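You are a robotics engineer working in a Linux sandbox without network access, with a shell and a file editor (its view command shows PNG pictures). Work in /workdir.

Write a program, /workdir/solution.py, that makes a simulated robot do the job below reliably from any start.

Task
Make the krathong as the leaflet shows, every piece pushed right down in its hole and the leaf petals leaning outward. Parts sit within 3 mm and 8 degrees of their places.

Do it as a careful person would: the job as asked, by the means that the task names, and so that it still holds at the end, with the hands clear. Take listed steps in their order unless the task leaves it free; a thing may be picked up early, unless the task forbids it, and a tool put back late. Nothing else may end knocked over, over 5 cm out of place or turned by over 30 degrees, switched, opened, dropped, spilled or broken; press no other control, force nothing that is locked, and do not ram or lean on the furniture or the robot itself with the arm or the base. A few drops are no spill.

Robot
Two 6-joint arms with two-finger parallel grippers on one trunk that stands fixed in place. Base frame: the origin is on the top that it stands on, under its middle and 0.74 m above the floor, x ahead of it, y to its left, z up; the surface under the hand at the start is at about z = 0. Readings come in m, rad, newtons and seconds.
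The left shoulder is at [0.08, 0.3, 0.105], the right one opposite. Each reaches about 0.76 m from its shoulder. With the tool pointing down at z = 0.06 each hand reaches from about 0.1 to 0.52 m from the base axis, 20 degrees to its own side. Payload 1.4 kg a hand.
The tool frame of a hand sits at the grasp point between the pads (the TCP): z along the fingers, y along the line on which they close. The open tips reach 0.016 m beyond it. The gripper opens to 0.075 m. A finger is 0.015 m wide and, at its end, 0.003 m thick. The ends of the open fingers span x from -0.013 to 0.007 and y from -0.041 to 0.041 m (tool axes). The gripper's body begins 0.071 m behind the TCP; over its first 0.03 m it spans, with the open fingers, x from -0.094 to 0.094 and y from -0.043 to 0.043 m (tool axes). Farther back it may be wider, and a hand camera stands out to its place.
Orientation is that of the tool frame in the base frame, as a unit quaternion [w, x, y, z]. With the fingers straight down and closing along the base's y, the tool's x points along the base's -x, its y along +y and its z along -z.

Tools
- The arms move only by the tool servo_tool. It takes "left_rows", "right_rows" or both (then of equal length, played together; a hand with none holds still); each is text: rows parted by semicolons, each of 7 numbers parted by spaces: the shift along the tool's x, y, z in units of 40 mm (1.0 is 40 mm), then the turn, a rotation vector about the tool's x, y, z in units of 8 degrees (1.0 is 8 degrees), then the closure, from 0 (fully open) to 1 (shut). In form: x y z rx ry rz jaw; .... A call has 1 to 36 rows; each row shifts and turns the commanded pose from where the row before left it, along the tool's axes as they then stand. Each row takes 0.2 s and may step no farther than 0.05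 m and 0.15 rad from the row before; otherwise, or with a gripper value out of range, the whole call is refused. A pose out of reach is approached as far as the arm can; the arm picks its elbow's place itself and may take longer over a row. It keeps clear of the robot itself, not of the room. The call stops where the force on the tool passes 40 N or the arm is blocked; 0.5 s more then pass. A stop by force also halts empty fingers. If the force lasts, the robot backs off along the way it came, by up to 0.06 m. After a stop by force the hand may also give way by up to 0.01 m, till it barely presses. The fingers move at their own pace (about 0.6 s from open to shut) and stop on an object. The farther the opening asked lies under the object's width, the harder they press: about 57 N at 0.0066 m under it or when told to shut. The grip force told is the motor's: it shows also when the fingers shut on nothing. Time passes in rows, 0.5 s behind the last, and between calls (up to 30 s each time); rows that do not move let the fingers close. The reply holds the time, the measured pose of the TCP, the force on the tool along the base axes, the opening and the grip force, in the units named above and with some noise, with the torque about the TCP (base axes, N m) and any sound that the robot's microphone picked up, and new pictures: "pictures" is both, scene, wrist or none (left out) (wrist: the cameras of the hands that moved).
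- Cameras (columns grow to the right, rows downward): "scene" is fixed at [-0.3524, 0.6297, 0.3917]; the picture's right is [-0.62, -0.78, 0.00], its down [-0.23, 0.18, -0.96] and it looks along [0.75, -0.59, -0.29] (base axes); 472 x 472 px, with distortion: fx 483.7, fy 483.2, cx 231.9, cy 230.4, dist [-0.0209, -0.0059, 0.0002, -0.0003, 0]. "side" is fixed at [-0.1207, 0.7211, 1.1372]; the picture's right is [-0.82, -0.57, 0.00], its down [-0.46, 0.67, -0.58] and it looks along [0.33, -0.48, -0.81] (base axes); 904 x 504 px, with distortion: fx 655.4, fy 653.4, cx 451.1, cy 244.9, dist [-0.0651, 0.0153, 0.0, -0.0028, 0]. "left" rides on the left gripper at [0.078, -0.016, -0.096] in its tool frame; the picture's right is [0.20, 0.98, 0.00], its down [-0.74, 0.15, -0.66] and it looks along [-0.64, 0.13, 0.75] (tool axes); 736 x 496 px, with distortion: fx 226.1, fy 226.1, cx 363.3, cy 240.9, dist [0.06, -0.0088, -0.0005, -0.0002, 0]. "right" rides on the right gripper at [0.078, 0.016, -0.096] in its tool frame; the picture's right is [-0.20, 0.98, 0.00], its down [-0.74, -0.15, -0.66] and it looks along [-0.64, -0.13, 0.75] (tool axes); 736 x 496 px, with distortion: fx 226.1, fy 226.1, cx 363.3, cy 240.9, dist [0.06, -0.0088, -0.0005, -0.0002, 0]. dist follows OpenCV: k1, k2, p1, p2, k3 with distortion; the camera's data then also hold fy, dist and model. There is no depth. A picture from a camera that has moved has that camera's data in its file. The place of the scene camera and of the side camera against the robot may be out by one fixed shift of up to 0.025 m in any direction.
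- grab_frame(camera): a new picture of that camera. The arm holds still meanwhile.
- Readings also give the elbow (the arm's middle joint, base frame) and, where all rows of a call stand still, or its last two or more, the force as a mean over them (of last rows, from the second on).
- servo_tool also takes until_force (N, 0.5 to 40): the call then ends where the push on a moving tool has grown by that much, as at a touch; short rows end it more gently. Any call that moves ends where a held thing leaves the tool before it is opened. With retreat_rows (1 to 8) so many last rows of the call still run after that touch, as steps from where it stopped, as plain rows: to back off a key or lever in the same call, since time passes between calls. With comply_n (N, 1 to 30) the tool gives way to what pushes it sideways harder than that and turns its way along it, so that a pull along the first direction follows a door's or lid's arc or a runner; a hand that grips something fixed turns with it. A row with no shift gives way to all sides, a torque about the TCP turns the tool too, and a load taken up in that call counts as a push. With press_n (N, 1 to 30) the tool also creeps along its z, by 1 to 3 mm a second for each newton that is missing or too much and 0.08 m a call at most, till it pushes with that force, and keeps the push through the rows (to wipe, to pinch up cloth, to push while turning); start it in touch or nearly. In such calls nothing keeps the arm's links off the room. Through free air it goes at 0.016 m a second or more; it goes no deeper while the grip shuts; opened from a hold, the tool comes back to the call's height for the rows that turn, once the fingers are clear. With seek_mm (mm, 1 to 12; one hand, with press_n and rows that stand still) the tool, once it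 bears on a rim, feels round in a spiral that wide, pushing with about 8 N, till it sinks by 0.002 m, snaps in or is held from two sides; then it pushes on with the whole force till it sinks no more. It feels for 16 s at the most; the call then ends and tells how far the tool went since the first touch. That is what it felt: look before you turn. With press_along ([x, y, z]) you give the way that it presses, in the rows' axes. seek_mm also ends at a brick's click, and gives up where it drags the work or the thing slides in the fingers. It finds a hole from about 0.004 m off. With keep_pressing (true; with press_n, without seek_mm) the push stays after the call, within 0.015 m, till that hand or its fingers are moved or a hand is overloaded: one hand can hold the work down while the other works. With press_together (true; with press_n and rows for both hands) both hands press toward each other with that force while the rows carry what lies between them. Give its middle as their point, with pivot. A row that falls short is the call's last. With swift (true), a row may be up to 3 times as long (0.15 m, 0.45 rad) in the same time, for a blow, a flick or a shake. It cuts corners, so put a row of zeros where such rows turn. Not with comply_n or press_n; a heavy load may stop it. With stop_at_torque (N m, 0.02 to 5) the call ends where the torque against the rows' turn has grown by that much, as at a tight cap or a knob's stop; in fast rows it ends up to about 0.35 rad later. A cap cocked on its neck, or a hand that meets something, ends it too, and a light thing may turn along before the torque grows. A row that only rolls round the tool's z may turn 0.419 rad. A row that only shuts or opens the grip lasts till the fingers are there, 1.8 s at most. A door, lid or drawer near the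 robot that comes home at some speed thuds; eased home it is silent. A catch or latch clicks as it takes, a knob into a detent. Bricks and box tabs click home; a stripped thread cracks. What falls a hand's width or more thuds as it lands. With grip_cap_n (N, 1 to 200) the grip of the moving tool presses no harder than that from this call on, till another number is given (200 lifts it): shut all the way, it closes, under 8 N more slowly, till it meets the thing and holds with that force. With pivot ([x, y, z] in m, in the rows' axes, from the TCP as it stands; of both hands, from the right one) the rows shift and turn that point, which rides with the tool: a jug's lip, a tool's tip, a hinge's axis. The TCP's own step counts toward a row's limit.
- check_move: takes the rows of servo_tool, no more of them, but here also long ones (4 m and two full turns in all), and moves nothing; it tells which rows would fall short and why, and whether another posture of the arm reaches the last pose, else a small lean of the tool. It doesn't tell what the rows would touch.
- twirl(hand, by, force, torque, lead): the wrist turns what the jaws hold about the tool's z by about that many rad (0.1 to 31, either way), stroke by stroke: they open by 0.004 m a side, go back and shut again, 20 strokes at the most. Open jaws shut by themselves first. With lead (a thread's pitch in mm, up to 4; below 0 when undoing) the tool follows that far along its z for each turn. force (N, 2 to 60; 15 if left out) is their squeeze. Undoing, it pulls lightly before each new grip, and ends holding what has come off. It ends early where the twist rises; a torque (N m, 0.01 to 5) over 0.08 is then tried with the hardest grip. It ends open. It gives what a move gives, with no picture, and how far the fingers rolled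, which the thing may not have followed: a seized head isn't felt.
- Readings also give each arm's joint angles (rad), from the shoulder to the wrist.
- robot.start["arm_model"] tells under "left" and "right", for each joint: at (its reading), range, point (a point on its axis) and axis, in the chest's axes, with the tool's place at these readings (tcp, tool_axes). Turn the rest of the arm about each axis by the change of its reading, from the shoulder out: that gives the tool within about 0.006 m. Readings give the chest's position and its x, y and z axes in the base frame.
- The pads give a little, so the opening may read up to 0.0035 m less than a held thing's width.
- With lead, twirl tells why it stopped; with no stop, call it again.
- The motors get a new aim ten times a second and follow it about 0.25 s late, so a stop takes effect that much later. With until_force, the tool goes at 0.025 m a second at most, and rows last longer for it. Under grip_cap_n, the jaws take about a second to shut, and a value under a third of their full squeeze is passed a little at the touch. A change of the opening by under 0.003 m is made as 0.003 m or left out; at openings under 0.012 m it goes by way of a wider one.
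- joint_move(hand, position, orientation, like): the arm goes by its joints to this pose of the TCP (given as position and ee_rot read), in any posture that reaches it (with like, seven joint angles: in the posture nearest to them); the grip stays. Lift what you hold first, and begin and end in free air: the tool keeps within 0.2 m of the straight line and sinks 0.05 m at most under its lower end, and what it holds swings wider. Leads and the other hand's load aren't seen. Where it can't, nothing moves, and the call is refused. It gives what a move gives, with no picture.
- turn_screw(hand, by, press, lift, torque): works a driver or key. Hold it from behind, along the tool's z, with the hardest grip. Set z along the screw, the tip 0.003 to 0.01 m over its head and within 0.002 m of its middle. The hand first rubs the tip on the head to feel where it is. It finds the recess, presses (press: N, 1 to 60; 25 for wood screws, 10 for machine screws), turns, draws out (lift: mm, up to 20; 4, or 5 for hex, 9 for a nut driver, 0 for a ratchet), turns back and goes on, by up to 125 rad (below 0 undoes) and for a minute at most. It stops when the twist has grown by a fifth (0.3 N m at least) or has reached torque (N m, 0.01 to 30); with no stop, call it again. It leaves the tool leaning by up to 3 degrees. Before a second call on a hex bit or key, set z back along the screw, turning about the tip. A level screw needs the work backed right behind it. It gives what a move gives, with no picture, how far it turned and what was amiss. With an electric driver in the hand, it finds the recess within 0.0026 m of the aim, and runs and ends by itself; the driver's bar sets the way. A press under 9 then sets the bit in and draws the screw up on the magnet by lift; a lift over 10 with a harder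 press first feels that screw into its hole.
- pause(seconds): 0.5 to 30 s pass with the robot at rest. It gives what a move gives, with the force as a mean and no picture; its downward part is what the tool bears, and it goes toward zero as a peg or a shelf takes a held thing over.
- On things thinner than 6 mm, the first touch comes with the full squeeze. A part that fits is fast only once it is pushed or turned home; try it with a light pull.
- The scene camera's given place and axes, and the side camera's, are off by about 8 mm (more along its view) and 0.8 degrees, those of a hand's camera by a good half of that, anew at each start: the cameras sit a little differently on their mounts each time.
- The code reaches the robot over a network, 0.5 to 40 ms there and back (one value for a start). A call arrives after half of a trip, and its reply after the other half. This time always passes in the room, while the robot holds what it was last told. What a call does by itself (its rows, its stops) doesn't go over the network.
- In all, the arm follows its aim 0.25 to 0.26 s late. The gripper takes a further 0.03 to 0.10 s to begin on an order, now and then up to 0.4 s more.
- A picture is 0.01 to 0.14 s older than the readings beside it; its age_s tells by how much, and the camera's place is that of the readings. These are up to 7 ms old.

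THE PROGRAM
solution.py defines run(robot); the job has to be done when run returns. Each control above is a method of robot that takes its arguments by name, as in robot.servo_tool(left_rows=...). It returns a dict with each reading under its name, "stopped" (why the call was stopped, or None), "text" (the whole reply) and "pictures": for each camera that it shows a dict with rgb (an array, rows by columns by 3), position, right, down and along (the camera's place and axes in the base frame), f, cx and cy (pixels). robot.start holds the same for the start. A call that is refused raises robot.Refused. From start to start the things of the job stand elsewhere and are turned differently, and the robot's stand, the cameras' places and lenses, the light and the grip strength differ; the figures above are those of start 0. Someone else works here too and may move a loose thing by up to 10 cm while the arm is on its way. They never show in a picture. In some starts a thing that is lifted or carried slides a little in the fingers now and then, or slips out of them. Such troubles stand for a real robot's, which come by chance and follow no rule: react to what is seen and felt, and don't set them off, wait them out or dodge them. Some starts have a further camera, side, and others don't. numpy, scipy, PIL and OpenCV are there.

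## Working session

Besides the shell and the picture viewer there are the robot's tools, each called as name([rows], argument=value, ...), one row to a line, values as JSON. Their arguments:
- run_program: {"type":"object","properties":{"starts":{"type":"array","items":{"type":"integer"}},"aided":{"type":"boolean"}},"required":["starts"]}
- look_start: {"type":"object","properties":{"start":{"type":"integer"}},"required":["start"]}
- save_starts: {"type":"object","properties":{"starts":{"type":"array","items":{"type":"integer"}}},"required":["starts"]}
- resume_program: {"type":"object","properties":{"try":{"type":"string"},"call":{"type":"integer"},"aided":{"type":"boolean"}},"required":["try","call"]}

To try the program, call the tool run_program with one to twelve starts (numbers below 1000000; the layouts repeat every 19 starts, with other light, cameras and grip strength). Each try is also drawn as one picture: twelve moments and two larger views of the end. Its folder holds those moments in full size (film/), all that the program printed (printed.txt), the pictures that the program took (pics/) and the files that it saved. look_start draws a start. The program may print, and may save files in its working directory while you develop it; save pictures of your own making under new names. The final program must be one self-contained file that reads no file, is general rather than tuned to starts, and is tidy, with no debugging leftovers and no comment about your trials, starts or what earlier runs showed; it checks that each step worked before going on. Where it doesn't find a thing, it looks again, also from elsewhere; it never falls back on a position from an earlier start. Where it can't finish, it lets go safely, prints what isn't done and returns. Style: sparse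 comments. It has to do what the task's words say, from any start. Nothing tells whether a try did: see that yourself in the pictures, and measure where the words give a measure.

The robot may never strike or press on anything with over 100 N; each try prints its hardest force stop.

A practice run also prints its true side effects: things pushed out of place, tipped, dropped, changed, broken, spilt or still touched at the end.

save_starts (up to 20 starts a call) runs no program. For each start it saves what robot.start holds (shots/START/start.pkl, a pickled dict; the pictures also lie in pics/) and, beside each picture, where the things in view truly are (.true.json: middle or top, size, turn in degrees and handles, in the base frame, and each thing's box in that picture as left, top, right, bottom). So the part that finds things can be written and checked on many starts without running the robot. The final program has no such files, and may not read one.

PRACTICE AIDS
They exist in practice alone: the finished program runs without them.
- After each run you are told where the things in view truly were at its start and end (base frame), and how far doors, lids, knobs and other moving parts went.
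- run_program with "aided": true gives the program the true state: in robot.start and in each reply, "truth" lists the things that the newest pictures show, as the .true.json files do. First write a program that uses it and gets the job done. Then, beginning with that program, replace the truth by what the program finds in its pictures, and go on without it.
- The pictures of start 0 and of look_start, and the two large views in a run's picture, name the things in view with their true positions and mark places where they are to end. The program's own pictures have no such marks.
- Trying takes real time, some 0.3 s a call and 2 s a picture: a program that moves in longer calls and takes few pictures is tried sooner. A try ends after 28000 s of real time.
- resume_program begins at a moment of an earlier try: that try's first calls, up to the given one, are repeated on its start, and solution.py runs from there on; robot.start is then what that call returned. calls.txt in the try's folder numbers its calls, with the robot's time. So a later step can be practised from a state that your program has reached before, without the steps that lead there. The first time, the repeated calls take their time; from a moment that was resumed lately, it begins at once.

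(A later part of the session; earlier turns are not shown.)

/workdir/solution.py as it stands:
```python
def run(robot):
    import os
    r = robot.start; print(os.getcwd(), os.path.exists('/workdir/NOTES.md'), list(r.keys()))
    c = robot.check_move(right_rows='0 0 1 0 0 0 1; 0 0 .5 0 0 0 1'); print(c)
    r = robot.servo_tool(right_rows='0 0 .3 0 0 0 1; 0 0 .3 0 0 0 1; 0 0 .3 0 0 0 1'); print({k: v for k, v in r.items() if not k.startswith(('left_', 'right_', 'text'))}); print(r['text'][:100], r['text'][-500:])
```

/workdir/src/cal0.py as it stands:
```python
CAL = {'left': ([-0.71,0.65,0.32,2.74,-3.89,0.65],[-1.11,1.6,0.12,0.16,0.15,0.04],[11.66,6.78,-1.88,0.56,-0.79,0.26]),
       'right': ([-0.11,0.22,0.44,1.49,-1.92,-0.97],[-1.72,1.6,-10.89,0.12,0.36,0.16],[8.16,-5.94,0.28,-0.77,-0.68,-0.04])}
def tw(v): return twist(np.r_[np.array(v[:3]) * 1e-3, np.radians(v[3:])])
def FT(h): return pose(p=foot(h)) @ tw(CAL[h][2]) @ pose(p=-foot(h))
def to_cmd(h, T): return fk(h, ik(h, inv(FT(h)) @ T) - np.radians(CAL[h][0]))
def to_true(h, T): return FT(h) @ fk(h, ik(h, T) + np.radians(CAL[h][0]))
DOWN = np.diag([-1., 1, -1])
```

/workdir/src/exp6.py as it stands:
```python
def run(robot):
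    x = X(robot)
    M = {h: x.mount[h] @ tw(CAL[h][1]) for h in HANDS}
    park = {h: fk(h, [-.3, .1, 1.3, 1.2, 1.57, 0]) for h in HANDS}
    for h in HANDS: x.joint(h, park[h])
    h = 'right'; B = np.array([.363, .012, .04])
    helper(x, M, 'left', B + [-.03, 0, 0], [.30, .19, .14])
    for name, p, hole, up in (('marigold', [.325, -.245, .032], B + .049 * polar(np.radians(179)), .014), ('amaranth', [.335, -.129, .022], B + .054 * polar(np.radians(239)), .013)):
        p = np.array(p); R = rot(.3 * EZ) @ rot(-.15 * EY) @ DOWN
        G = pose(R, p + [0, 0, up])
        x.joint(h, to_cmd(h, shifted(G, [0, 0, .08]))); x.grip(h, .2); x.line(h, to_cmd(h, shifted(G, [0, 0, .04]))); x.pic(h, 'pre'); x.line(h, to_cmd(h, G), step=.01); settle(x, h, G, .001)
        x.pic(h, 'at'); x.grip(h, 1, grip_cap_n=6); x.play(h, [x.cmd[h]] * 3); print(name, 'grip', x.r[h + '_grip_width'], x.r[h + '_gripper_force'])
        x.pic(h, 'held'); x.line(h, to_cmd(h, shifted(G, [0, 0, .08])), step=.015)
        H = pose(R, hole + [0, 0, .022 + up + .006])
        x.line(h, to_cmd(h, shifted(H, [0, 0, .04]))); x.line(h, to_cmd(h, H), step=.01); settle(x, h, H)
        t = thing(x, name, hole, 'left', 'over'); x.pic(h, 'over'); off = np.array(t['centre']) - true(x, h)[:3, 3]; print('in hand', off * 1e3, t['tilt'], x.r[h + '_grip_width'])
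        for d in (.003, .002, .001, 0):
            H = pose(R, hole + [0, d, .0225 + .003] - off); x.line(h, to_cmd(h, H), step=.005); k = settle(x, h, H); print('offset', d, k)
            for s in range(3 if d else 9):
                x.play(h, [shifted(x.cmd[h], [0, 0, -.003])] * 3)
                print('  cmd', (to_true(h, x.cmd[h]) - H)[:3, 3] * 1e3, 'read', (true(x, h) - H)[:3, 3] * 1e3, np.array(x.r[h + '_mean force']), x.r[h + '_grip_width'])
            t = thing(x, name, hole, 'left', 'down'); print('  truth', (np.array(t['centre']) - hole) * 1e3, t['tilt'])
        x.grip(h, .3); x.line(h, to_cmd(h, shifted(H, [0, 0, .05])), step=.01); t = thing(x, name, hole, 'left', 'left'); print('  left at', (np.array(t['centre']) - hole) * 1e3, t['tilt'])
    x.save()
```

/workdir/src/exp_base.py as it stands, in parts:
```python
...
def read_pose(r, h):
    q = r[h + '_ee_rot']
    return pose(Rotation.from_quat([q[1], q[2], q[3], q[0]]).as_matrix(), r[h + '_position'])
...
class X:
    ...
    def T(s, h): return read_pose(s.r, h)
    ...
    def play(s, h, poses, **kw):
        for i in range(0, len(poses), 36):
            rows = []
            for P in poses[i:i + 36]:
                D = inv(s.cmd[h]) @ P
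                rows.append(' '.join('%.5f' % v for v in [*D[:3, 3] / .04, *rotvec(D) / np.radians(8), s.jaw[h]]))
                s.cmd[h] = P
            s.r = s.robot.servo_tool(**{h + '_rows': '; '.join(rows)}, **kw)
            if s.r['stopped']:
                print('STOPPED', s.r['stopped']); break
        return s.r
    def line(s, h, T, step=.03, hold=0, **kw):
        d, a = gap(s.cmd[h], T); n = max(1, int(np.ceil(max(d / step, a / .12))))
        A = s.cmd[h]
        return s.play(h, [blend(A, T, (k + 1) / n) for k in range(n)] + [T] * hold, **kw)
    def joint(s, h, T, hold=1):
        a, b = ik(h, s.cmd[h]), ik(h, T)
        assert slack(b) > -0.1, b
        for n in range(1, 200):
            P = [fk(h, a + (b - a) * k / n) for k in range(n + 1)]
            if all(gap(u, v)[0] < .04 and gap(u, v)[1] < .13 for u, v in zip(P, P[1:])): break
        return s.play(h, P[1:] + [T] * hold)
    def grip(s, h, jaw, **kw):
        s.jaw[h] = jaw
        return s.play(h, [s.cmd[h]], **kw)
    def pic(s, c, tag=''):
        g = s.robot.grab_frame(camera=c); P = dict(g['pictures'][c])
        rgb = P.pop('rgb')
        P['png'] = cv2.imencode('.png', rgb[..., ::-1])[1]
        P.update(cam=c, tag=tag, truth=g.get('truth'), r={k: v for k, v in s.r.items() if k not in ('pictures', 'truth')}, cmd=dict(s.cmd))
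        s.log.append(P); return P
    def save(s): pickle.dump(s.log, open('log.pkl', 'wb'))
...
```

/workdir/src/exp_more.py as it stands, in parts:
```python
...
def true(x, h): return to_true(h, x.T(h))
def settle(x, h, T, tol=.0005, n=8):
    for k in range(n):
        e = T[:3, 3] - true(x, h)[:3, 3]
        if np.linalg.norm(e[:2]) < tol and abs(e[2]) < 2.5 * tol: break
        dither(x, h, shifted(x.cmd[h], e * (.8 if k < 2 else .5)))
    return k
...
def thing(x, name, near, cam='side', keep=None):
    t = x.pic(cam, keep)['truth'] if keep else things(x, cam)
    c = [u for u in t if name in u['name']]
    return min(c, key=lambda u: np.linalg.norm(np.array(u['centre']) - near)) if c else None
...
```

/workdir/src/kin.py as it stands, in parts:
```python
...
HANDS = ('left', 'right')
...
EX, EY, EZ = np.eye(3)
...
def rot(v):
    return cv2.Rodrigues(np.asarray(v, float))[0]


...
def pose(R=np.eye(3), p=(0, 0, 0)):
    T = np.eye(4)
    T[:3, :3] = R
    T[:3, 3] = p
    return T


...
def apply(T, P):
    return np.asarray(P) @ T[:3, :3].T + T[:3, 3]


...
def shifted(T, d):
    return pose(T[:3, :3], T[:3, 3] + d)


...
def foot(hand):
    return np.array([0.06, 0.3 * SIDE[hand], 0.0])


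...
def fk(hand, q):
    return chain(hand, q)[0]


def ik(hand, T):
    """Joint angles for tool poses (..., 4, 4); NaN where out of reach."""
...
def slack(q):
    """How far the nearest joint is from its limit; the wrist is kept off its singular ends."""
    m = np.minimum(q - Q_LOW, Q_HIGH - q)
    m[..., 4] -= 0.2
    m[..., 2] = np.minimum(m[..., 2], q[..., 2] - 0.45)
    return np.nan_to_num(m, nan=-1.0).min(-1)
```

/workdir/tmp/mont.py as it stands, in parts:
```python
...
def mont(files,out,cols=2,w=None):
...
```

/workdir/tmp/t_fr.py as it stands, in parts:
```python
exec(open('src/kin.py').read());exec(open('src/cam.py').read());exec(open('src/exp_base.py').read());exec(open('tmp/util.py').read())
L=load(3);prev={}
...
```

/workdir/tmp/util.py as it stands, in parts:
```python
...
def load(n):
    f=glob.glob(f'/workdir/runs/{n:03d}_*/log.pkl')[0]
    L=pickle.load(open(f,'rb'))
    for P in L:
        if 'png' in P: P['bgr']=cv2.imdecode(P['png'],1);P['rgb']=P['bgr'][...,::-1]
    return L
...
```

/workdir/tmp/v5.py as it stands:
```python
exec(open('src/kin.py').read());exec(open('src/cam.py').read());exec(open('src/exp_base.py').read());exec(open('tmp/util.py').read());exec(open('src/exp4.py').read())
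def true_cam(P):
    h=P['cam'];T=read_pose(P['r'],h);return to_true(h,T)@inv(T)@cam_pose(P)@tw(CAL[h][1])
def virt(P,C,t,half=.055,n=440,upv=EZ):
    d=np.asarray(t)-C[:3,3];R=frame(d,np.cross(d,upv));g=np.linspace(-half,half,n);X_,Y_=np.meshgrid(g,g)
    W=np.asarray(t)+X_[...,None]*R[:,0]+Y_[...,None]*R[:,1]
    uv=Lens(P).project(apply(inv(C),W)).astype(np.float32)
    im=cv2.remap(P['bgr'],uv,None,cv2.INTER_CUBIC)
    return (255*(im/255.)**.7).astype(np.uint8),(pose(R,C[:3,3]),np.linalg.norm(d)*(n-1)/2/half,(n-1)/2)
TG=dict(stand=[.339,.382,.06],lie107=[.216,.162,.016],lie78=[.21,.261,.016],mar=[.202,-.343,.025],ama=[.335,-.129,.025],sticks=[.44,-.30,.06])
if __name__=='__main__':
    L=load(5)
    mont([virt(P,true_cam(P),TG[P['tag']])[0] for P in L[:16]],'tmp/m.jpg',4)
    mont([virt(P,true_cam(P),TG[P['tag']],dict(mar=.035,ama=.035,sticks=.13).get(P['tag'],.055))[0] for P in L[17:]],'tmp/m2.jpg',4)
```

```bash
cd /workdir
python3 - <<'E'
s=open('src/exp_base.py').read()
s=s.replace("""                print('STOPPED', s.r['stopped']); break
""","""                print('STOPPED', s.r['stopped']); s.cmd[h] = s.T(h); break
            short = [v for k, v in s.r.items() if 'out of reach' in k]
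            if short:
                print('SHORT', short); s.cmd[h] = s.T(h); break
            extra = {k: v for k, v in s.r.items() if not k.startswith(('left_', 'right_', 'text', 'chest', 'pictures', 'time_s', 'stopped', 'truth')) and 'allow' not in k}
            if extra: print('EXTRA', extra)
""")
open('src/exp_base.py','w').write(s)
s=open('src/exp6.py').read()
s=s.replace("[.30, .19, .14])","[.29, .25, .16])")
s=s.replace("    x.save()","""    x.joint('right', park['right']); x.joint('left', park['left']); h = 'left'
    P = pose(rot(np.radians(-87) * EZ), [.3365, .2965, .028])
    for zt in (.022, .045):
        G = P @ pose(rot(-np.pi / 2 * EZ) @ DOWN @ rot(0 * EZ), [0, 0, 0]); G = pose(rot(np.radians(-87) * EZ) @ DOWN, apply(P, [0, .005, zt]))
        x.grip(h, .5); x.joint(h, to_cmd(h, shifted(G, [0, 0, .06]))); x.pic(h, 'pre'); x.line(h, to_cmd(h, G), step=.01); settle(x, h, G, .001); x.pic(h, 'at')
        x.grip(h, 1, grip_cap_n=6); x.play(h, [x.cmd[h]] * 3); t = thing(x, 'petal', G[:3, 3], h, 'held'); print('petal grip', x.r[h + '_grip_width'], x.r[h + '_gripper_force'], t, x.r[h + '_mean force'])
        if zt < .03: x.grip(h, .5); x.line(h, to_cmd(h, shifted(G, [0, 0, .06])), step=.01); continue
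        for k in range(4):
            x.play(h, [shifted(x.cmd[h], [0, 0, .008])] * 3); t = thing(x, 'petal', G[:3, 3], h, 'up'); print(' up', (true(x, h) - G)[:3, 3] * 1e3, x.r[h + '_grip_width'], t['centre'], t['tilt'], t['yaw'], x.r[h + '_mean force'])
        for cap in (15, 30, 200):
            x.grip(h, 1, grip_cap_n=cap); x.play(h, [x.cmd[h]] * 3); t = thing(x, 'petal', G[:3, 3], h, 'up'); print(' cap', cap, x.r[h + '_grip_width'], x.r[h + '_gripper_force'], t['centre'], t['tilt'], t['yaw'])
    x.save()""")
open('src/exp6.py','w').write(s)
E
cat src/kin.py src/cam.py src/exp_base.py src/cal0.py src/exp_more.py src/exp6.py > solution.py
```

```text
(no output)
```

run_program(starts=[0], aided=true)

```text
start 0: the program ran to its end; ended at 243 s after 176 calls; force stops 0; side effects: kr petal5 broken; kr petal5 is still touched; picture: runs/009_start0/film.png
truly, at the start (base frame, m): krathong base middle [0.363, 0.012, 0.02], turned -91.0 degrees; marigold flower middle [0.325, -0.245, 0.032], turned -85.0 degrees; marigold flower middle [0.27, -0.305, 0.035], turned -90.0 degrees; marigold flower middle [0.202, -0.343, 0.023], turned 17.0 degrees; globe amaranth flower middle [0.335, -0.129, 0.022], turned -157.0 degrees; globe amaranth flower middle [0.474, -0.338, 0.031], turned -66.0 degrees; globe amaranth flower middle [0.397, -0.434, 0.031], turned -14.0 degrees; folded leaf petal middle [0.141, 0.356, 0.004], turned 114.0 degrees; folded leaf petal middle [0.21, 0.261, 0.013], turned -178.0 degrees; folded leaf petal middle [0.216, 0.162, 0.016], turned -170.0 degrees; folded leaf petal middle [0.339, 0.382, 0.056], turned -87.0 degrees; folded leaf petal middle [0.343, 0.297, 0.056], turned -87.0 degrees; folded leaf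 petal middle [0.341, 0.155, 0.024], turned -12.0 degrees; folded leaf petal middle [0.424, 0.386, 0.056], turned -87.0 degrees; folded leaf petal middle [0.483, 0.322, 0.012], turned 141.0 degrees; folded leaf petal middle [0.38, 0.185, 0.016], turned -162.0 degrees
truly, at the end (base frame, m): krathong base middle [0.363, 0.012, 0.02], turned -91.0 degrees; marigold flower middle [0.314, 0.013, 0.046], turned -83.0 degrees; marigold flower middle [0.27, -0.305, 0.035], turned -90.0 degrees; marigold flower middle [0.202, -0.343, 0.023], turned 17.0 degrees; globe amaranth flower middle [0.335, -0.035, 0.045], turned -156.0 degrees; globe amaranth flower middle [0.474, -0.338, 0.031], turned -66.0 degrees; globe amaranth flower middle [0.397, -0.434, 0.031], turned -14.0 degrees; folded leaf petal middle [0.141, 0.356, 0.004], turned 114.0 degrees; folded leaf petal middle [0.211, 0.261, 0.013], turned -178.0 degrees; folded leaf petal middle [0.216, 0.162, 0.016], turned -170.0 degrees; folded leaf petal middle [0.34, 0.382, 0.056], turned -87.0 degrees; folded leaf petal middle [0.345, 0.298, 0.087], turned -87.0 degrees; folded leaf petal middle [0.341, 0.154, 0.024], turned -13.0 degrees; folded leaf petal middle [0.425, 0.386, 0.056], turned -87.0 degrees; folded leaf petal middle [0.485, 0.322, 0.012], turned 141.0 degrees; folded leaf petal middle [0.381, 0.185, 0.016], turned -162.0 degrees
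4] [0.3 0.2 1.5] 0.03
  cmd [  1.3  -0.5 -25.8] read [  0.9   0.5 -20.9] [0.5 0.1 4. ] 0.03
  truth [-0.   0.1  5. ] 1
  left at [-0.   0.1  6. ] 0
amaranth grip 0.0194 8.6
in hand [  1.    0.3 -11.1] 3 0.0194
offset 0.003 7
  cmd [ 0.5 -1.4 -1.7] read [-0.5  0.3 -0.7] [0.7 0.7 0.8] 0.0194
  cmd [ 0.5 -1.5 -4.7] read [-0.3  0.5 -3.3] [ 0.1 -0.2  0.9] 0.0194
  cmd [ 0.5 -1.5 -7.7] read [ 0.3  0.9 -4.7] [ 0.  -0.1  2.2] 0.0194
  truth [-0.2  4.3 22. ] 3
offset 0.002 4
  cmd [ 1.9 -1.1 -1.4] read [ 0.8  0.7 -1.2] [0.8 0.6 0.5] 0.0194
  cmd [ 1.9 -1.2 -4.4] read [ 1.9  1.3 -2.6] [-0.   0.2  0.8] 0.0194
  cmd [ 1.9 -1.3 -7.4] read [ 1.   0.6 -5.1] [1.3 0.7 1.1] 0.0194
  truth [ 0.8  2.3 21. ] 3
offset 0.001 7
  cmd [ 1.7 -1.4 -1.9] read [-0.2  0.3  0. ] [0.4 0.5 0.6] 0.0194
  cmd [ 1.8 -1.4 -4.9] read [ 0.3  0.1 -1.8] [0.1 0.5 1.1] 0.0194
  cmd [ 1.8 -1.5 -7.9] read [-0.1  0.4 -5.7] [0.2 0.5 0.8] 0.0194
  truth [-0.2  1.3 20. ] 3
offset 0 5
  cmd [ 1.8 -1.5 -2. ] read [ 0.6 -0.3 -1.5] [-0.2  0.2  0.3] 0.0194
  cmd [ 1.8 -1.6 -5. ] read [ 0.6 -0.4 -4.1] [0.3 0.6 0.8] 0.0194
  cmd [ 1.8 -1.7 -8. ] read [ 0.7 -0.  -6.9] [0.4 0.5 0.8] 0.0194
  cmd [  1.8  -1.7 -11. ] read [ 0.6 -0.5 -9.7] [1.4 1.3 0.5] 0.0194
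  cmd [  1.8  -1.8 -14. ] read [ -0.   -0.5 -11.8] [0.7 0.8 0.6] 0.0194
  cmd [  1.8  -1.8 -17. ] read [  0.4  -0.4 -14.1] [-0.1 -0.2  0.8] 0.0194
  cmd [  1.8  -1.9 -20. ] read [  0.5  -0.5 -17. ] [-0.5 -0.2  0.2] 0.0194
  cmd [  1.9  -2.  -23. ] read [ -0.2  -0.3 -19.6] [0.9 0.7 2.8] 0.0194
  cmd [  1.9  -2.  -26. ] read [ -0.2   0.1 -20. ] [1.2 0.6 5.3] 0.0194
  truth [-0.2  0.3  6. ] 2
  left at [-0.2 -0.7  5. ] 0
petal grip 0.0072 31.4 {'name': 'folded leaf petal', 'centre': [0.338, 0.298, 0.057], 'size': [0.047, 0.025, 0.087], 'yaw': -86.0, 'tilt': 11, 'foot_top_z': [0.012, 0.103]} [-1.22, 0.32, 1.5]
petal grip 0.0067 9.3 {'name': 'folded leaf petal', 'centre': [0.338, 0.298, 0.058], 'size': [0.047, 0.025, 0.087], 'yaw': -87.0, 'tilt': 12, 'foot_top_z': [0.012, 0.103]} [-1.02, -0.52, 1.03]
 up [-6.4  0.3  2.5] 0.0067 [0.338, 0.298, 0.061] 12 -87.0 [-0.76, 0.06, -2.0]
 up [-6.3 -0.2  9.9] 0.0067 [0.338, 0.298, 0.068] 12 -87.0 [-1.18, 0.27, -2.18]
 up [-1.2 -0.6 18.9] 0.0067 [0.344, 0.297, 0.078] 13 -87.0 [-0.78, -0.13, -1.25]
 up [-0.3 -1.6 26.4] 0.0067 [0.345, 0.297, 0.085] 13 -87.0 [0.18, 0.15, -1.45]
 cap 15 0.0062 14.4 [0.345, 0.297, 0.086] 14 -87.0
 cap 30 0.0058 26.1 [0.345, 0.297, 0.086] 14 -87.0
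 cap 200 0.0031 56.6 [0.345, 0.298, 0.087] 15 -87.0
```

```bash
cd /workdir; head -40 runs/009*/printed.txt | cut -c1-200; cat > tmp/v9.py <<'E'
__name__='x'
exec(open('tmp/v5.py').read())
L=load(9);print([(i,P['cam'][0],P['tag']) for i,P in enumerate(L)])
out=[]
for i in (2,3,4,8,9,13,18,19,23,24,27,28):
    P=L[i];h='right' if i<20 else 'left';t=to_true(h,read_pose(P['r'],h))[:3,3]
    out.append(virt(P,true_cam(P),t-[0,0,.012],.05,400)[0])
mont(out,'tmp/m.jpg',4)
E
python3 tmp/v9.py
```

```text
helper 0.31455141618610477 [265.6 118.2 105.5] [474.9 295.3 292.4]
marigold grip 0.03 6.3
in hand [  2.8   1.1 -12.3] 1 0.03
offset 0.003 0
  cmd [ 0.  -0.1 -3. ] read [ 0.2 -1.1 -4.3] [1.3 1.4 0.6] 0.03
  cmd [ 0.  -0.1 -6. ] read [-0.  -1.  -4.9] [1.1 1.4 1.2] 0.03
  cmd [ 0.  -0.2 -9. ] read [-0.1 -1.6 -9.2] [1.  0.6 0.7] 0.03
  truth [-0.   1.1 16. ] 1
offset 0.002 7
  cmd [ 0.1 -0.7 -2. ] read [ 0.1 -0.4 -3.2] [0.9 1.4 0.9] 0.03
  cmd [ 0.2 -0.8 -5. ] read [ 0.6 -0.7 -5.4] [2. 2. 2.] 0.03
  cmd [ 0.2 -0.9 -8. ] read [ 0.3 -0.9 -8.8] [1.7 1.8 0.8] 0.03
  truth [-0.   1.1 17. ] 1
offset 0.001 3
  cmd [ 0.7 -0.3 -1.6] read [-0.2 -0.  -2.5] [1.1 1.2 1.1] 0.03
  cmd [ 0.7 -0.4 -4.6] read [ 0.5  0.5 -4.1] [1.4 1.6 1.2] 0.03
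  cmd [ 0.7 -0.5 -7.6] read [ 0.2  0.1 -7.5] [1.5 2.1 0.8] 0.03
  truth [-0.   1.1 18. ] 1
offset 0 3
  cmd [ 1.2  0.  -1.8] read [ 0.8  0.7 -2.4] [0.7 1.2 0.7] 0.03
  cmd [ 1.2 -0.  -4.8] read [ 0.4  0.8 -5.1] [1.  0.8 0.4] 0.03
  cmd [ 1.2 -0.1 -7.8] read [ 0.8  0.1 -7.1] [0.5 0.9 0.6] 0.03
  cmd [  1.3  -0.2 -10.8] read [ 0.9  0.5 -9.3] [1.2 1.5 0.8] 0.03
  cmd [  1.3  -0.2 -13.8] read [  0.8   0.5 -11.9] [0.4 0.7 0.6] 0.03
  cmd [  1.3  -0.3 -16.8] read [  0.6   0.6 -15.1] [0.4 0.3 0.9] 0.03
  cmd [  1.3  -0.4 -19.8] read [  0.5   0.4 -18.1] [0.3 0.1 0.5] 0.03
  cmd [  1.3  -0.4 -22.8] read [  0.9  -0.  -20.4] [0.3 0.2 1.5] 0.03
  cmd [  1.3  -0.5 -25.8] read [  0.9   0.5 -20.9] [0.5 0.1 4. ] 0.03
  truth [-0.   0.1  5. ] 1
  left at [-0.   0.1  6. ] 0
amaranth grip 0.0194 8.6
in hand [  1.    0.3 -11.1] 3 0.0194
offset 0.003 7
  cmd [ 0.5 -1.4 -1.7] read [-0.5  0.3 -0.7] [0.7 0.7 0.8] 0.0194
  cmd [ 0.5 -1.5 -4.7] read [-0.3  0.5 -3.3] [ 0.1 -0.2  0.9] 0.0194
  cmd [ 0.5 -1.5 -7.7] read [ 0.3  0.9 -4.7] [ 0.  -0.1  2.2] 0.0194
  truth [-0.2  4.3 22. ] 3
offset 0.002 4
  cmd [ 1.9 -1.1 -1.4] read [ 0.8  0.7 -1.2] [0.8 0.6 0.5] 0.0194
  cmd [ 1.9 -1.2 -4.4] read [ 1.9  1.3 -2.6] [-0.   0.2  0.8] 0.0194
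[(0, 'r', 'pre'), (1, 'r', 'at'), (2, 'r', 'held'), (3, 'l', 'over'), (4, 'r', 'over'), (5, 'l', 'down'), (6, 'l', 'down'), (7, 'l', 'down'), (8, 'l', 'down'), (9, 'l', 'left'), (10, 'r', 'pre'), (11, 'r', 'at'), (12, 'r', 'held'), (13, 'l', 'over'), (14, 'r', 'over'), (15, 'l', 'down'), (16, 'l', 'down'), (17, 'l', 'down'), (18, 'l', 'down'), (19, 'l', 'left'), (20, 'l', 'pre'), (21, 'l', 'at'), (22, 'l', 'held'), (23, 'l', 'pre'), (24, 'l', 'at'), (25, 'l', 'held'), (26, 'l', 'up'), (27, 'l', 'up'), (28, 'l', 'up'), (29, 'l', 'up'), (30, 'l', 'up'), (31, 'l', 'up'), (32, 'l', 'up')]
```

View /workdir/tmp/m.jpg

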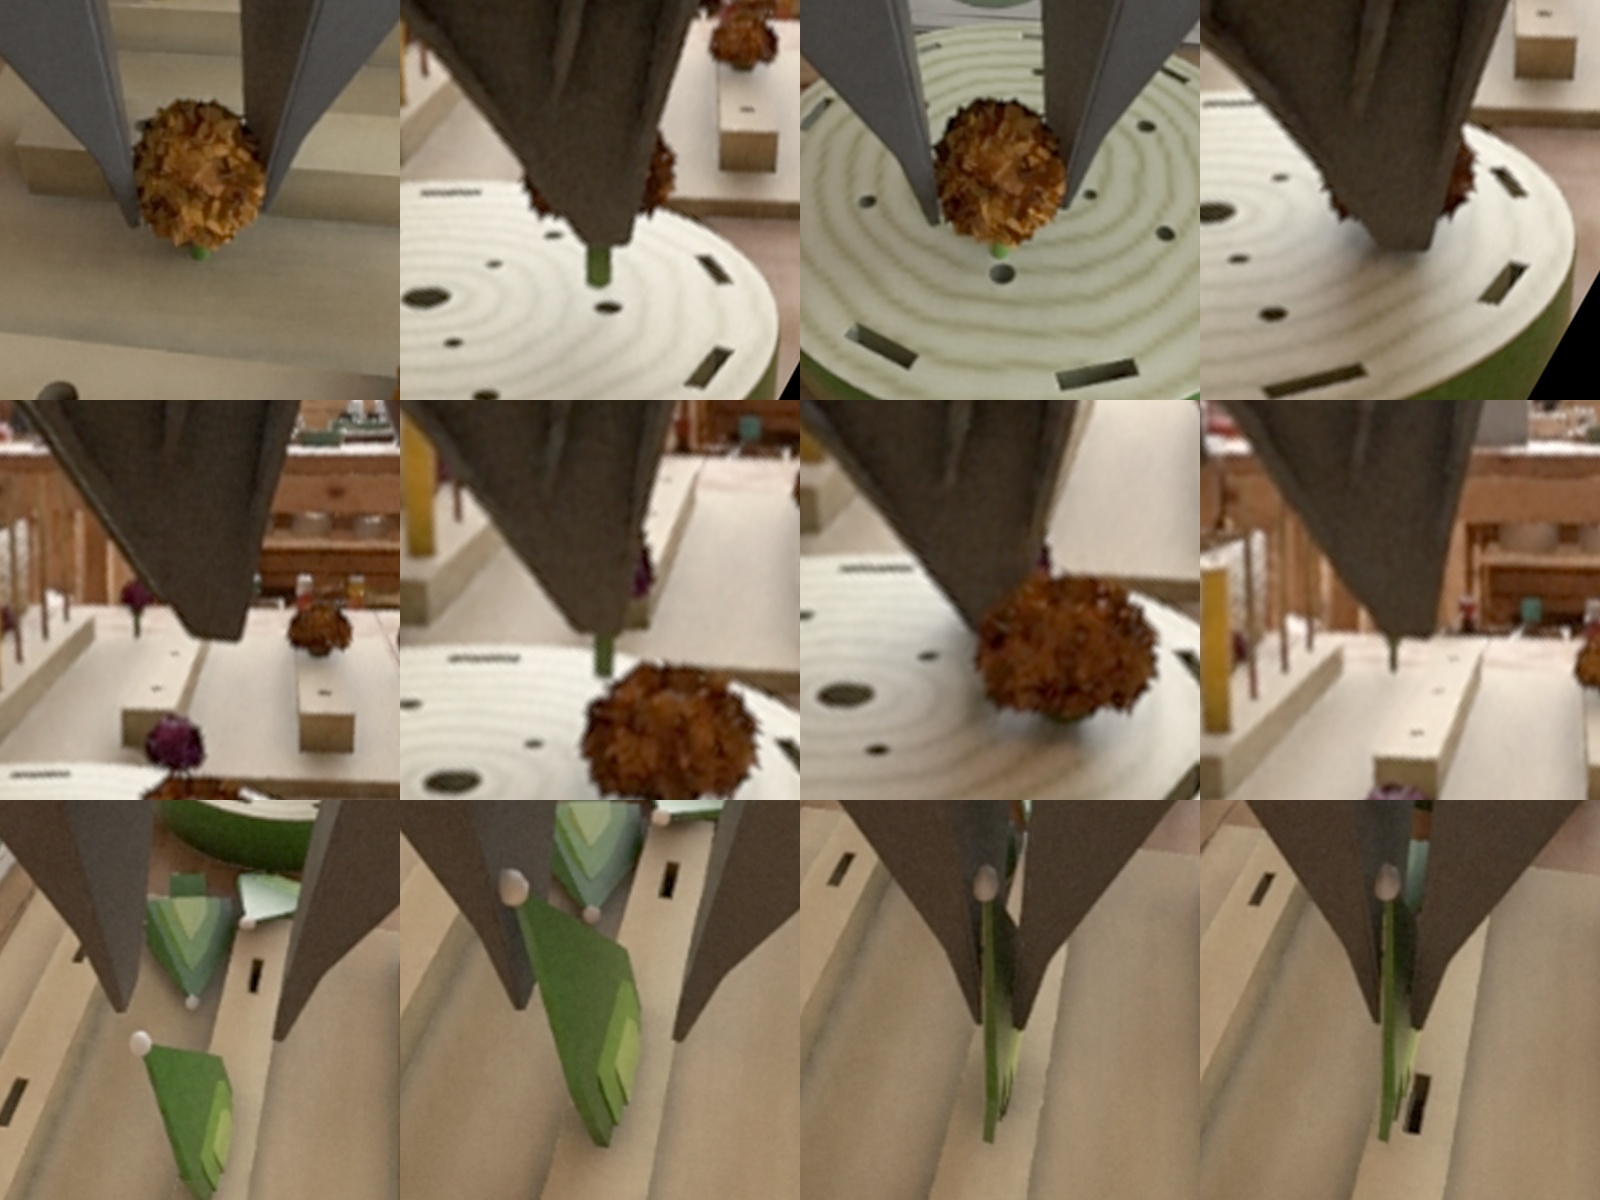

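```bash
cd /workdir
tail -36 runs/009*/calls.txt | tr '\n' ';'; echo 'def run(robot): print(robot.start.get("left_gripper_force"), robot.start.get("left_grip_width"))' > solution.py
```

```text
141 209.6 s servo_tool;142 213.3 s servo_tool;143 213.3 s grab_frame;144 215.2 s servo_tool;145 215.3 s grab_frame;146 217.8 s servo_tool;147 218.9 s servo_tool;148 218.9 s grab_frame;149 219.9 s servo_tool;150 221.8 s servo_tool;151 222.5 s servo_tool;152 223.4 s servo_tool;153 223.4 s grab_frame;154 225.4 s servo_tool;155 227.7 s servo_tool;156 227.7 s grab_frame;157 230.3 s servo_tool;158 231.4 s servo_tool;159 231.5 s grab_frame;160 232.6 s servo_tool;161 232.6 s grab_frame;162 233.8 s servo_tool;163 233.8 s grab_frame;164 234.9 s servo_tool;165 234.9 s grab_frame;166 236.1 s servo_tool;167 236.1 s grab_frame;168 236.8 s servo_tool;169 237.9 s servo_tool;170 237.9 s grab_frame;171 239.2 s servo_tool;172 240.3 s servo_tool;173 240.3 s grab_frame;174 241.6 s servo_tool;175 242.7 s servo_tool;176 242.7 s grab_frame;
```

resume_program(try="009_start0", call=148)

```text
start 0: the program ran to its end; ended at 219 s after 0 calls; force stops 0; side effects: kr petal5 broken; kr petal5 is still touched; picture: runs/010_start0/film.png
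truly, at the start (base frame, m): krathong base middle [0.363, 0.012, 0.02], turned -91.0 degrees; marigold flower middle [0.325, -0.245, 0.032], turned -85.0 degrees; marigold flower middle [0.27, -0.305, 0.035], turned -90.0 degrees; marigold flower middle [0.202, -0.343, 0.023], turned 17.0 degrees; globe amaranth flower middle [0.335, -0.129, 0.022], turned -157.0 degrees; globe amaranth flower middle [0.474, -0.338, 0.031], turned -66.0 degrees; globe amaranth flower middle [0.397, -0.434, 0.031], turned -14.0 degrees; folded leaf petal middle [0.141, 0.356, 0.004], turned 114.0 degrees; folded leaf petal middle [0.21, 0.261, 0.013], turned -178.0 degrees; folded leaf petal middle [0.216, 0.162, 0.016], turned -170.0 degrees; folded leaf petal middle [0.339, 0.382, 0.056], turned -87.0 degrees; folded leaf petal middle [0.343, 0.297, 0.056], turned -87.0 degrees; folded leaf petal middle [0.341, 0.155, 0.024], turned -12.0 degrees; folded leaf petal middle [0.424, 0.386, 0.056], turned -87.0 degrees; folded leaf petal middle [0.483, 0.322, 0.012], turned 141.0 degrees; folded leaf petal middle [0.38, 0.185, 0.016], turned -162.0 degrees
truly, at the end (base frame, m): krathong base middle [0.363, 0.012, 0.02], turned -91.0 degrees; marigold flower middle [0.314, 0.013, 0.046], turned -83.0 degrees; marigold flower middle [0.27, -0.305, 0.035], turned -90.0 degrees; marigold flower middle [0.202, -0.343, 0.023], turned 17.0 degrees; globe amaranth flower middle [0.335, -0.035, 0.045], turned -156.0 degrees; globe amaranth flower middle [0.474, -0.338, 0.031], turned -66.0 degrees; globe amaranth flower middle [0.397, -0.434, 0.031], turned -14.0 degrees; folded leaf petal middle [0.141, 0.356, 0.004], turned 114.0 degrees; folded leaf petal middle [0.211, 0.261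, 0.013], turned -178.0 degrees; folded leaf petal middle [0.216, 0.162, 0.016], turned -170.0 degrees; folded leaf petal middle [0.34, 0.382, 0.056], turned -87.0 degrees; folded leaf petal middle [0.338, 0.298, 0.057], turned -86.0 degrees; folded leaf petal middle [0.341, 0.155, 0.024], turned -13.0 degrees; folded leaf petal middle [0.425, 0.386, 0.056], turned -87.0 degrees; folded leaf petal middle [0.485, 0.322, 0.012], turned 141.0 degrees; folded leaf petal middle [0.381, 0.185, 0.016], turned -162.0 degrees
32.1 0.0072
```

```bash
cd /workdir
cat > tmp/t_r.py <<'E'
exec(open('src/kin.py').read())
DOWN = np.diag([-1., 1, -1])
for roll in (0,90):
  print('roll',roll,' r:',np.arange(.06,.56,.05).round(2))
  for z in (.01,.04,.07,.09,.11,.13,.16,.2):
    row=[]
    for r in np.arange(.06,.56,.05):
        t=np.arange(-60,60);T=np.array([pose(rot(np.radians(a)*EY)@DOWN@rot(np.radians(roll)*EZ),foot('left')+[r,0,z]) for a in t])
        ok=slack(ik('left',T))>0
        row.append('%4d'%t[ok].max() if ok.any() else '   -')
    print('z %.2f'%z,' '.join(row))
E
python3 tmp/t_r.py; python3 -c "
import pickle
d=pickle.load(open('shots/0/start.pkl','rb'));print([j['range'] for j in d['arm_model']['left']['joints']] if 'joints' in d['arm_model']['left'] else d['arm_model']['left'])"
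```

```text
roll 0  r: [0.06 0.11 0.16 0.21 0.26 0.31 0.36 0.41 0.46 0.51]
z 0.01   59   59   58   47   37   28   20   11    2  -11
z 0.04   59   59   50   40   32   24   16    8   -1  -13
z 0.07   59   50   40   32   25   19   12    4   -5  -16
z 0.09   44   38   32   27   21   15    8    1   -7  -18
z 0.11   16   25   24   21   16   11    5   -2  -10  -20
z 0.13   -7   13   16   15   11    7    2   -5  -12  -23
z 0.16  -26   -3    4    5    4    1   -4  -10  -17  -27
z 0.20    -  -20  -10   -6   -6   -8  -11  -16  -23  -33
roll 90  r: [0.06 0.11 0.16 0.21 0.26 0.31 0.36 0.41 0.46 0.51]
z 0.01   59   59   54   45   38   31   24   17    9    0
z 0.04   59   53   45   38   32   26   20   13    6   -3
z 0.07   36   37   34   30   26   21   15    9    2   -6
z 0.09    8   25   26   24   21   17   12    6    0   -8
z 0.11    -   13   18   18   16   13    9    3   -3  -10
z 0.13    -    2   10   12   11    9    5    0   -5  -13
z 0.16    -  -14   -1    4    4    3    0   -4  -10  -16
z 0.20    -    -  -14   -7   -5   -5   -7  -11  -16  -22
{'at': [0.00716, 0.44628, 0.0, 1.33378, 1.37724, 1.56242, 0.00524], 'range': [[-2.58309, 3.01942], [-1.53589, 2.05949], [0.0, 0.0], [0.03491, 3.05433], [-1.53589, 1.53589], [0.03491, 3.10669], [-2.05949, 2.05949]], 'point': [[0.06, 0.3, -0.0409], [0.08, 0.2998, 0.0], [0.08, 0.2998, 0.0], [0.1939, 0.299, 0.2382], [0.446, 0.2972, 0.246], [0.4844, 0.2969, 0.1714], [0.4443, 0.2969, 0.1367]], 'axis': [[0.0, 0.0, -1.0], [0.0072, 1.0, 0.0], [0.0, 0.0, 0.0], [0.0072, 1.0, 0.0], [0.0072, 1.0, 0.0], [0.9999, -0.0072, -0.0157], [0.0158, 0.0083, 0.9998]], 'slides': [False, False, False, False, False, False, False], 'tcp': [0.3983, 0.2959, 0.0064], 'tool_axes': [[-0.9999, 0.002, 0.0158], [0.0019, 1.0, -0.0084], [-0.0158, -0.0083, -0.9998]]}
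```

```bash
cd /workdir; cat > src/exp8.py <<'E'
def run(robot):
    x = X(robot); h = 'left'
    park = {h: fk(h, [-.3, .1, 1.3, 1.2, 1.57, 0]) for h in HANDS}
    x.joint(h, park[h])
    P = pose(rot(np.radians(-87) * EZ), [.3365, .2965, .028])
    def jaw(w): return 1 - w / 75
    def show(): return '%.1f/%.1fN@%.1f' % (x.r[h + '_grip_width'] * 1e3, x.r[h + '_gripper_force'], x.r['time_s'] - t0)
    t0 = 0
    out = []
    for w in (20, 12, 10, 9, 8, 7, 5, 4, 3, 2, 1, 0, 2, 6, 10):
        t0 = x.r['time_s']; x.grip(h, jaw(w)); out.append('%d>' % w + show())
    print(' '.join(out))
    for zt in (.045, .030):
        G = P @ pose(rot(np.radians(-15) * EX)) @ pose(DOWN, [0, -.001, zt])
        x.grip(h, .6); x.joint(h, to_cmd(h, G @ pose(p=[0, 0, -.035]) @ pose(rot(-.0 * EX)))); x.line(h, to_cmd(h, G), step=.01); settle(x, h, G, .001); x.pic(h, 'at')
        for cap, w in ((200, 6), (200, 5.5), (200, 5), (200, 4.5), (6, 5), (6, 4), (6, 2), (3, 0), (3, 0), (6, 0), (6, 0), (7.5, 0), (10, 0), (10, 0), (14, 0), (10, 4), (10, 3)):
            x.grip(h, jaw(16)); x.play(h, [x.cmd[h]]); t0 = x.r['time_s']
            x.grip(h, jaw(w), grip_cap_n=cap); a = show(); x.play(h, [x.cmd[h]] * 3); print(zt, 'cap', cap, 'ask', w, a, show())
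        t = thing(x, 'petal', G[:3, 3], h, 'held'); print(t['centre'], t['tilt'])
        x.grip(h, .6); x.line(h, to_cmd(h, G @ pose(p=[0, 0, -.035])), step=.01)
    x.save()
E
cat src/kin.py src/cam.py src/exp_base.py src/cal0.py src/exp_more.py src/exp8.py > solution.py
```

```text
(no output)
```

run_program(starts=[0], aided=true)

```text
start 0: the program ran to its end; ended at 174 s after 168 calls; force stops 0; side effects: kr petal5 broken; picture: runs/011_start0/film.png
truly, at the start (base frame, m): krathong base middle [0.363, 0.012, 0.02], turned -91.0 degrees; marigold flower middle [0.325, -0.245, 0.032], turned -85.0 degrees; marigold flower middle [0.27, -0.305, 0.035], turned -90.0 degrees; marigold flower middle [0.202, -0.343, 0.023], turned 17.0 degrees; globe amaranth flower middle [0.335, -0.129, 0.022], turned -157.0 degrees; globe amaranth flower middle [0.474, -0.338, 0.031], turned -66.0 degrees; globe amaranth flower middle [0.397, -0.434, 0.031], turned -14.0 degrees; folded leaf petal middle [0.141, 0.356, 0.004], turned 114.0 degrees; folded leaf petal middle [0.21, 0.261, 0.013], turned -178.0 degrees; folded leaf petal middle [0.216, 0.162, 0.016], turned -170.0 degrees; folded leaf petal middle [0.339, 0.382, 0.056], turned -87.0 degrees; folded leaf petal middle [0.343, 0.297, 0.056], turned -87.0 degrees; folded leaf petal middle [0.341, 0.155, 0.024], turned -12.0 degrees; folded leaf petal middle [0.424, 0.386, 0.056], turned -87.0 degrees; folded leaf petal middle [0.483, 0.322, 0.012], turned 141.0 degrees; folded leaf petal middle [0.38, 0.185, 0.016], turned -162.0 degrees
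truly, at the end (base frame, m): krathong base middle [0.363, 0.012, 0.02], turned -91.0 degrees; marigold flower middle [0.325, -0.245, 0.032], turned -85.0 degrees; marigold flower middle [0.27, -0.305, 0.035], turned -90.0 degrees; marigold flower middle [0.202, -0.343, 0.023], turned 17.0 degrees; globe amaranth flower middle [0.335, -0.129, 0.022], turned -157.0 degrees; globe amaranth flower middle [0.474, -0.338, 0.031], turned -66.0 degrees; globe amaranth flower middle [0.397, -0.434, 0.031], turned -14.0 degrees; folded leaf petal middle [0.141, 0.356, 0.004], turned 114.0 degrees; folded leaf petal middle [0.211, 0.261, 0.013], turned -178.0 degrees; folded leaf petal middle [0.216, 0.162, 0.016], turned -170.0 degrees; folded leaf petal middle [0.339, 0.382, 0.056], turned -87.0 degrees; folded leaf petal middle [0.347, 0.298, 0.055], turned -87.0 degrees; folded leaf petal middle [0.341, 0.154, 0.023], turned -13.0 degrees; folded leaf petal middle [0.424, 0.386, 0.056], turned -87.0 degrees; folded leaf petal middle [0.485, 0.322, 0.012], turned 140.0 degrees; folded leaf petal middle [0.38, 0.185, 0.016], turned -162.0 degrees
20>20.2/0.1N@1.1 12>12.2/0.0N@0.7 10>10.1/0.1N@1.2 9>10.1/0.1N@0.7 8>8.4/0.1N@1.3 7>8.4/0.1N@0.7 5>4.6/0.2N@0.9 4>4.6/0.0N@0.7 3>4.6/0.1N@0.7 2>2.4/0.1N@1.3 1>0.0/44.2N@0.7 0>0.0/43.7N@0.7 2>1.9/0.1N@0.9 6>6.0/0.1N@1.2 10>10.1/0.2N@1.3
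0.045 cap 200 ask 6 7.2/35.4N@0.9 6.2/29.8N@2.0
0.045 cap 200 ask 5.5 7.2/15.6N@0.9 7.0/13.5N@2.0
0.045 cap 200 ask 5 6.2/28.4N@1.2 6.2/27.9N@2.3
0.045 cap 200 ask 4.5 6.2/37.4N@0.9 6.5/14.1N@2.0
0.045 cap 6 ask 5 6.0/24.6N@1.3 6.7/9.8N@2.4
0.045 cap 6 ask 4 8.2/5.0N@1.2 6.7/37.4N@2.5
0.045 cap 6 ask 2 8.2/5.1N@1.1 7.9/3.5N@2.2
0.045 cap 3 ask 0 8.4/2.6N@1.1 8.4/2.5N@2.2
0.045 cap 3 ask 0 6.0/24.4N@1.3 6.7/8.1N@2.5
0.045 cap 6 ask 0 8.4/4.1N@1.1 6.5/9.6N@2.7
0.045 cap 6 ask 0 6.0/21.5N@1.3 6.7/9.3N@2.9
0.045 cap 7.5 ask 0 6.2/19.3N@1.3 6.0/18.3N@2.4
0.045 cap 10 ask 0 6.0/54.5N@1.3 6.0/13.2N@2.5
0.045 cap 10 ask 0 6.0/12.4N@2.0 6.0/12.6N@3.1
0.045 cap 14 ask 0 6.7/13.7N@1.1 6.2/11.6N@2.2
0.045 cap 10 ask 4 6.7/13.8N@1.2 6.2/10.9N@2.3
0.045 cap 10 ask 3 6.7/11.9N@1.3 6.5/9.8N@2.4
[0.345, 0.298, 0.056] 1
0.03 cap 200 ask 6 6.2/27.5N@1.2 6.2/27.3N@2.3
0.03 cap 200 ask 5.5 6.2/29.2N@1.1 6.0/29.0N@2.2
0.03 cap 200 ask 5 7.0/16.1N@0.9 6.7/14.4N@2.0
0.03 cap 200 ask 4.5 6.0/30.5N@1.2 6.0/30.2N@2.3
0.03 cap 6 ask 5 7.2/53.5N@1.1 6.5/9.1N@3.0
0.03 cap 6 ask 4 6.5/8.3N@1.9 6.5/8.6N@3.0
0.03 cap 6 ask 2 6.0/20.7N@1.3 6.5/8.7N@2.5
0.03 cap 3 ask 0 6.0/6.2N@1.4 6.7/6.5N@3.1
0.03 cap 3 ask 0 6.2/18.6N@1.1 6.0/7.4N@2.2
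0.03 cap 6 ask 0 6.0/7.7N@1.8 6.2/8.2N@3.0
0.03 cap 6 ask 0 6.0/8.1N@1.8 6.2/8.1N@2.9
0.03 cap 7.5 ask 0 6.0/55.9N@1.1 5.8/9.4N@2.2
0.03 cap 10 ask 0 4.8/56.8N@1.4 5.3/14.3N@2.5
0.03 cap 10 ask 0 5.5/11.0N@1.8 5.5/11.3N@3.0
0.03 cap 14 ask 0 6.0/13.2N@1.1 5.5/12.2N@2.2
0.03 cap 10 ask 4 5.5/9.1N@1.9 5.8/9.6N@3.0
0.03 cap 10 ask 3 5.5/13.2N@1.8 5.5/13.7N@3.0
[0.344, 0.298, 0.056] 1
```

```bash
cd /workdir; grep -n grab runs/011*/calls.txt | head -3; cat > src/exp9.py <<'E'
def run(robot):
    x = X(robot); h = 'left'
    def jaw(w): return 1 - w / 75
    def show(): return '%.1f/%.0f' % (x.r[h + '_grip_width'] * 1e3, x.r[h + '_gripper_force'])
    for cap, w0, w in [(200, 16, w) for w in (9.5, 9, 8.5, 8, 7.5)] + [(200, 12.5, w) for w in (9, 8.5, 8, 7.5)] + [(4, 16, w) for w in (8.5, 8, 7.5)] + [(200, 16, 7), (200, 12.5, 7)]:
        out = []
        for k in range(5):
            x.grip(h, jaw(w0 + 6)); x.grip(h, jaw(w0)); t0 = x.r['time_s']
            x.grip(h, jaw(w), grip_cap_n=cap); a = show() + '@%.1f' % (x.r['time_s'] - t0); x.play(h, [x.cmd[h]] * 3); out.append(a + '>' + show())
        print(cap, w0, w, ' '.join(out))
    x.grip(h, .6)
E
cat src/kin.py src/cam.py src/exp_base.py src/cal0.py src/exp_more.py src/exp9.py > solution.py
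```

```text
20:20 22.0 s grab_frame
89:89 90.1 s grab_frame
97:97 100.0 s grab_frame
```

resume_program(try="011_start0", call=20)

```text
start 0: the program crashed; ended at 22 s after 0 calls; force stops 0; side effects: none; picture: runs/012_start0/film.png
truly, at the start (base frame, m): krathong base middle [0.363, 0.012, 0.02], turned -91.0 degrees; marigold flower middle [0.325, -0.245, 0.032], turned -85.0 degrees; marigold flower middle [0.27, -0.305, 0.035], turned -90.0 degrees; marigold flower middle [0.202, -0.343, 0.023], turned 17.0 degrees; globe amaranth flower middle [0.335, -0.129, 0.022], turned -157.0 degrees; globe amaranth flower middle [0.474, -0.338, 0.031], turned -66.0 degrees; globe amaranth flower middle [0.397, -0.434, 0.031], turned -14.0 degrees; folded leaf petal middle [0.141, 0.356, 0.004], turned 114.0 degrees; folded leaf petal middle [0.21, 0.261, 0.013], turned -178.0 degrees; folded leaf petal middle [0.216, 0.162, 0.016], turned -170.0 degrees; folded leaf petal middle [0.339, 0.382, 0.056], turned -87.0 degrees; folded leaf petal middle [0.343, 0.297, 0.056], turned -87.0 degrees; folded leaf petal middle [0.341, 0.155, 0.024], turned -12.0 degrees; folded leaf petal middle [0.424, 0.386, 0.056], turned -87.0 degrees; folded leaf petal middle [0.483, 0.322, 0.012], turned 141.0 degrees; folded leaf petal middle [0.38, 0.185, 0.016], turned -162.0 degrees
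truly, at the end (base frame, m): krathong base middle [0.363, 0.012, 0.02], turned -91.0 degrees; marigold flower middle [0.325, -0.245, 0.032], turned -85.0 degrees; marigold flower middle [0.27, -0.305, 0.035], turned -90.0 degrees; marigold flower middle [0.202, -0.343, 0.023], turned 17.0 degrees; globe amaranth flower middle [0.335, -0.129, 0.022], turned -157.0 degrees; globe amaranth flower middle [0.474, -0.338, 0.031], turned -66.0 degrees; globe amaranth flower middle [0.397, -0.434, 0.031], turned -14.0 degrees; folded leaf petal middle [0.141, 0.356, 0.004], turned 114.0 degrees; folded leaf petal middle [0.21, 0.261, 0.013], turned -178.0 degrees; folded leaf petal middle [0.216, 0.162, 0.016], turned -170.0 degrees; folded leaf petal middle [0.339, 0.382, 0.056], turned -87.0 degrees; folded leaf petal middle [0.343, 0.297, 0.056], turned -87.0 degrees; folded leaf petal middle [0.341, 0.155, 0.024], turned -12.0 degrees; folded leaf petal middle [0.424, 0.386, 0.056], turned -87.0 degrees; folded leaf petal middle [0.483, 0.322, 0.012], turned 141.0 degrees; folded leaf petal middle [0.38, 0.185, 0.016], turned -162.0 degrees
Traceback (most recent call last):
  File "solution.py", line 271, in run
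    x = X(robot); h = 'left'
  File "solution.py", line 193, in __init__
    s.mount = {h: inv(read_pose(s.r, h)) @ cam_pose(s.r['pictures'][h]) for h in HANDS} if 'pictures' in s.r and 'left' in s.r['pictures'] else None
                                                    ~~~~~~~~~~~~~~~^^^
KeyError: 'right'
```

```bash
cd /workdir; sed -i "s/ and 'left' in s.r\['pictures'\] else None/ and 'left' in s.r['pictures'] and 'right' in s.r['pictures'] else None/" src/exp_base.py; cat src/kin.py src/cam.py src/exp_base.py src/cal0.py src/exp_more.py src/exp9.py > solution.py
```

```text
(no output)
```

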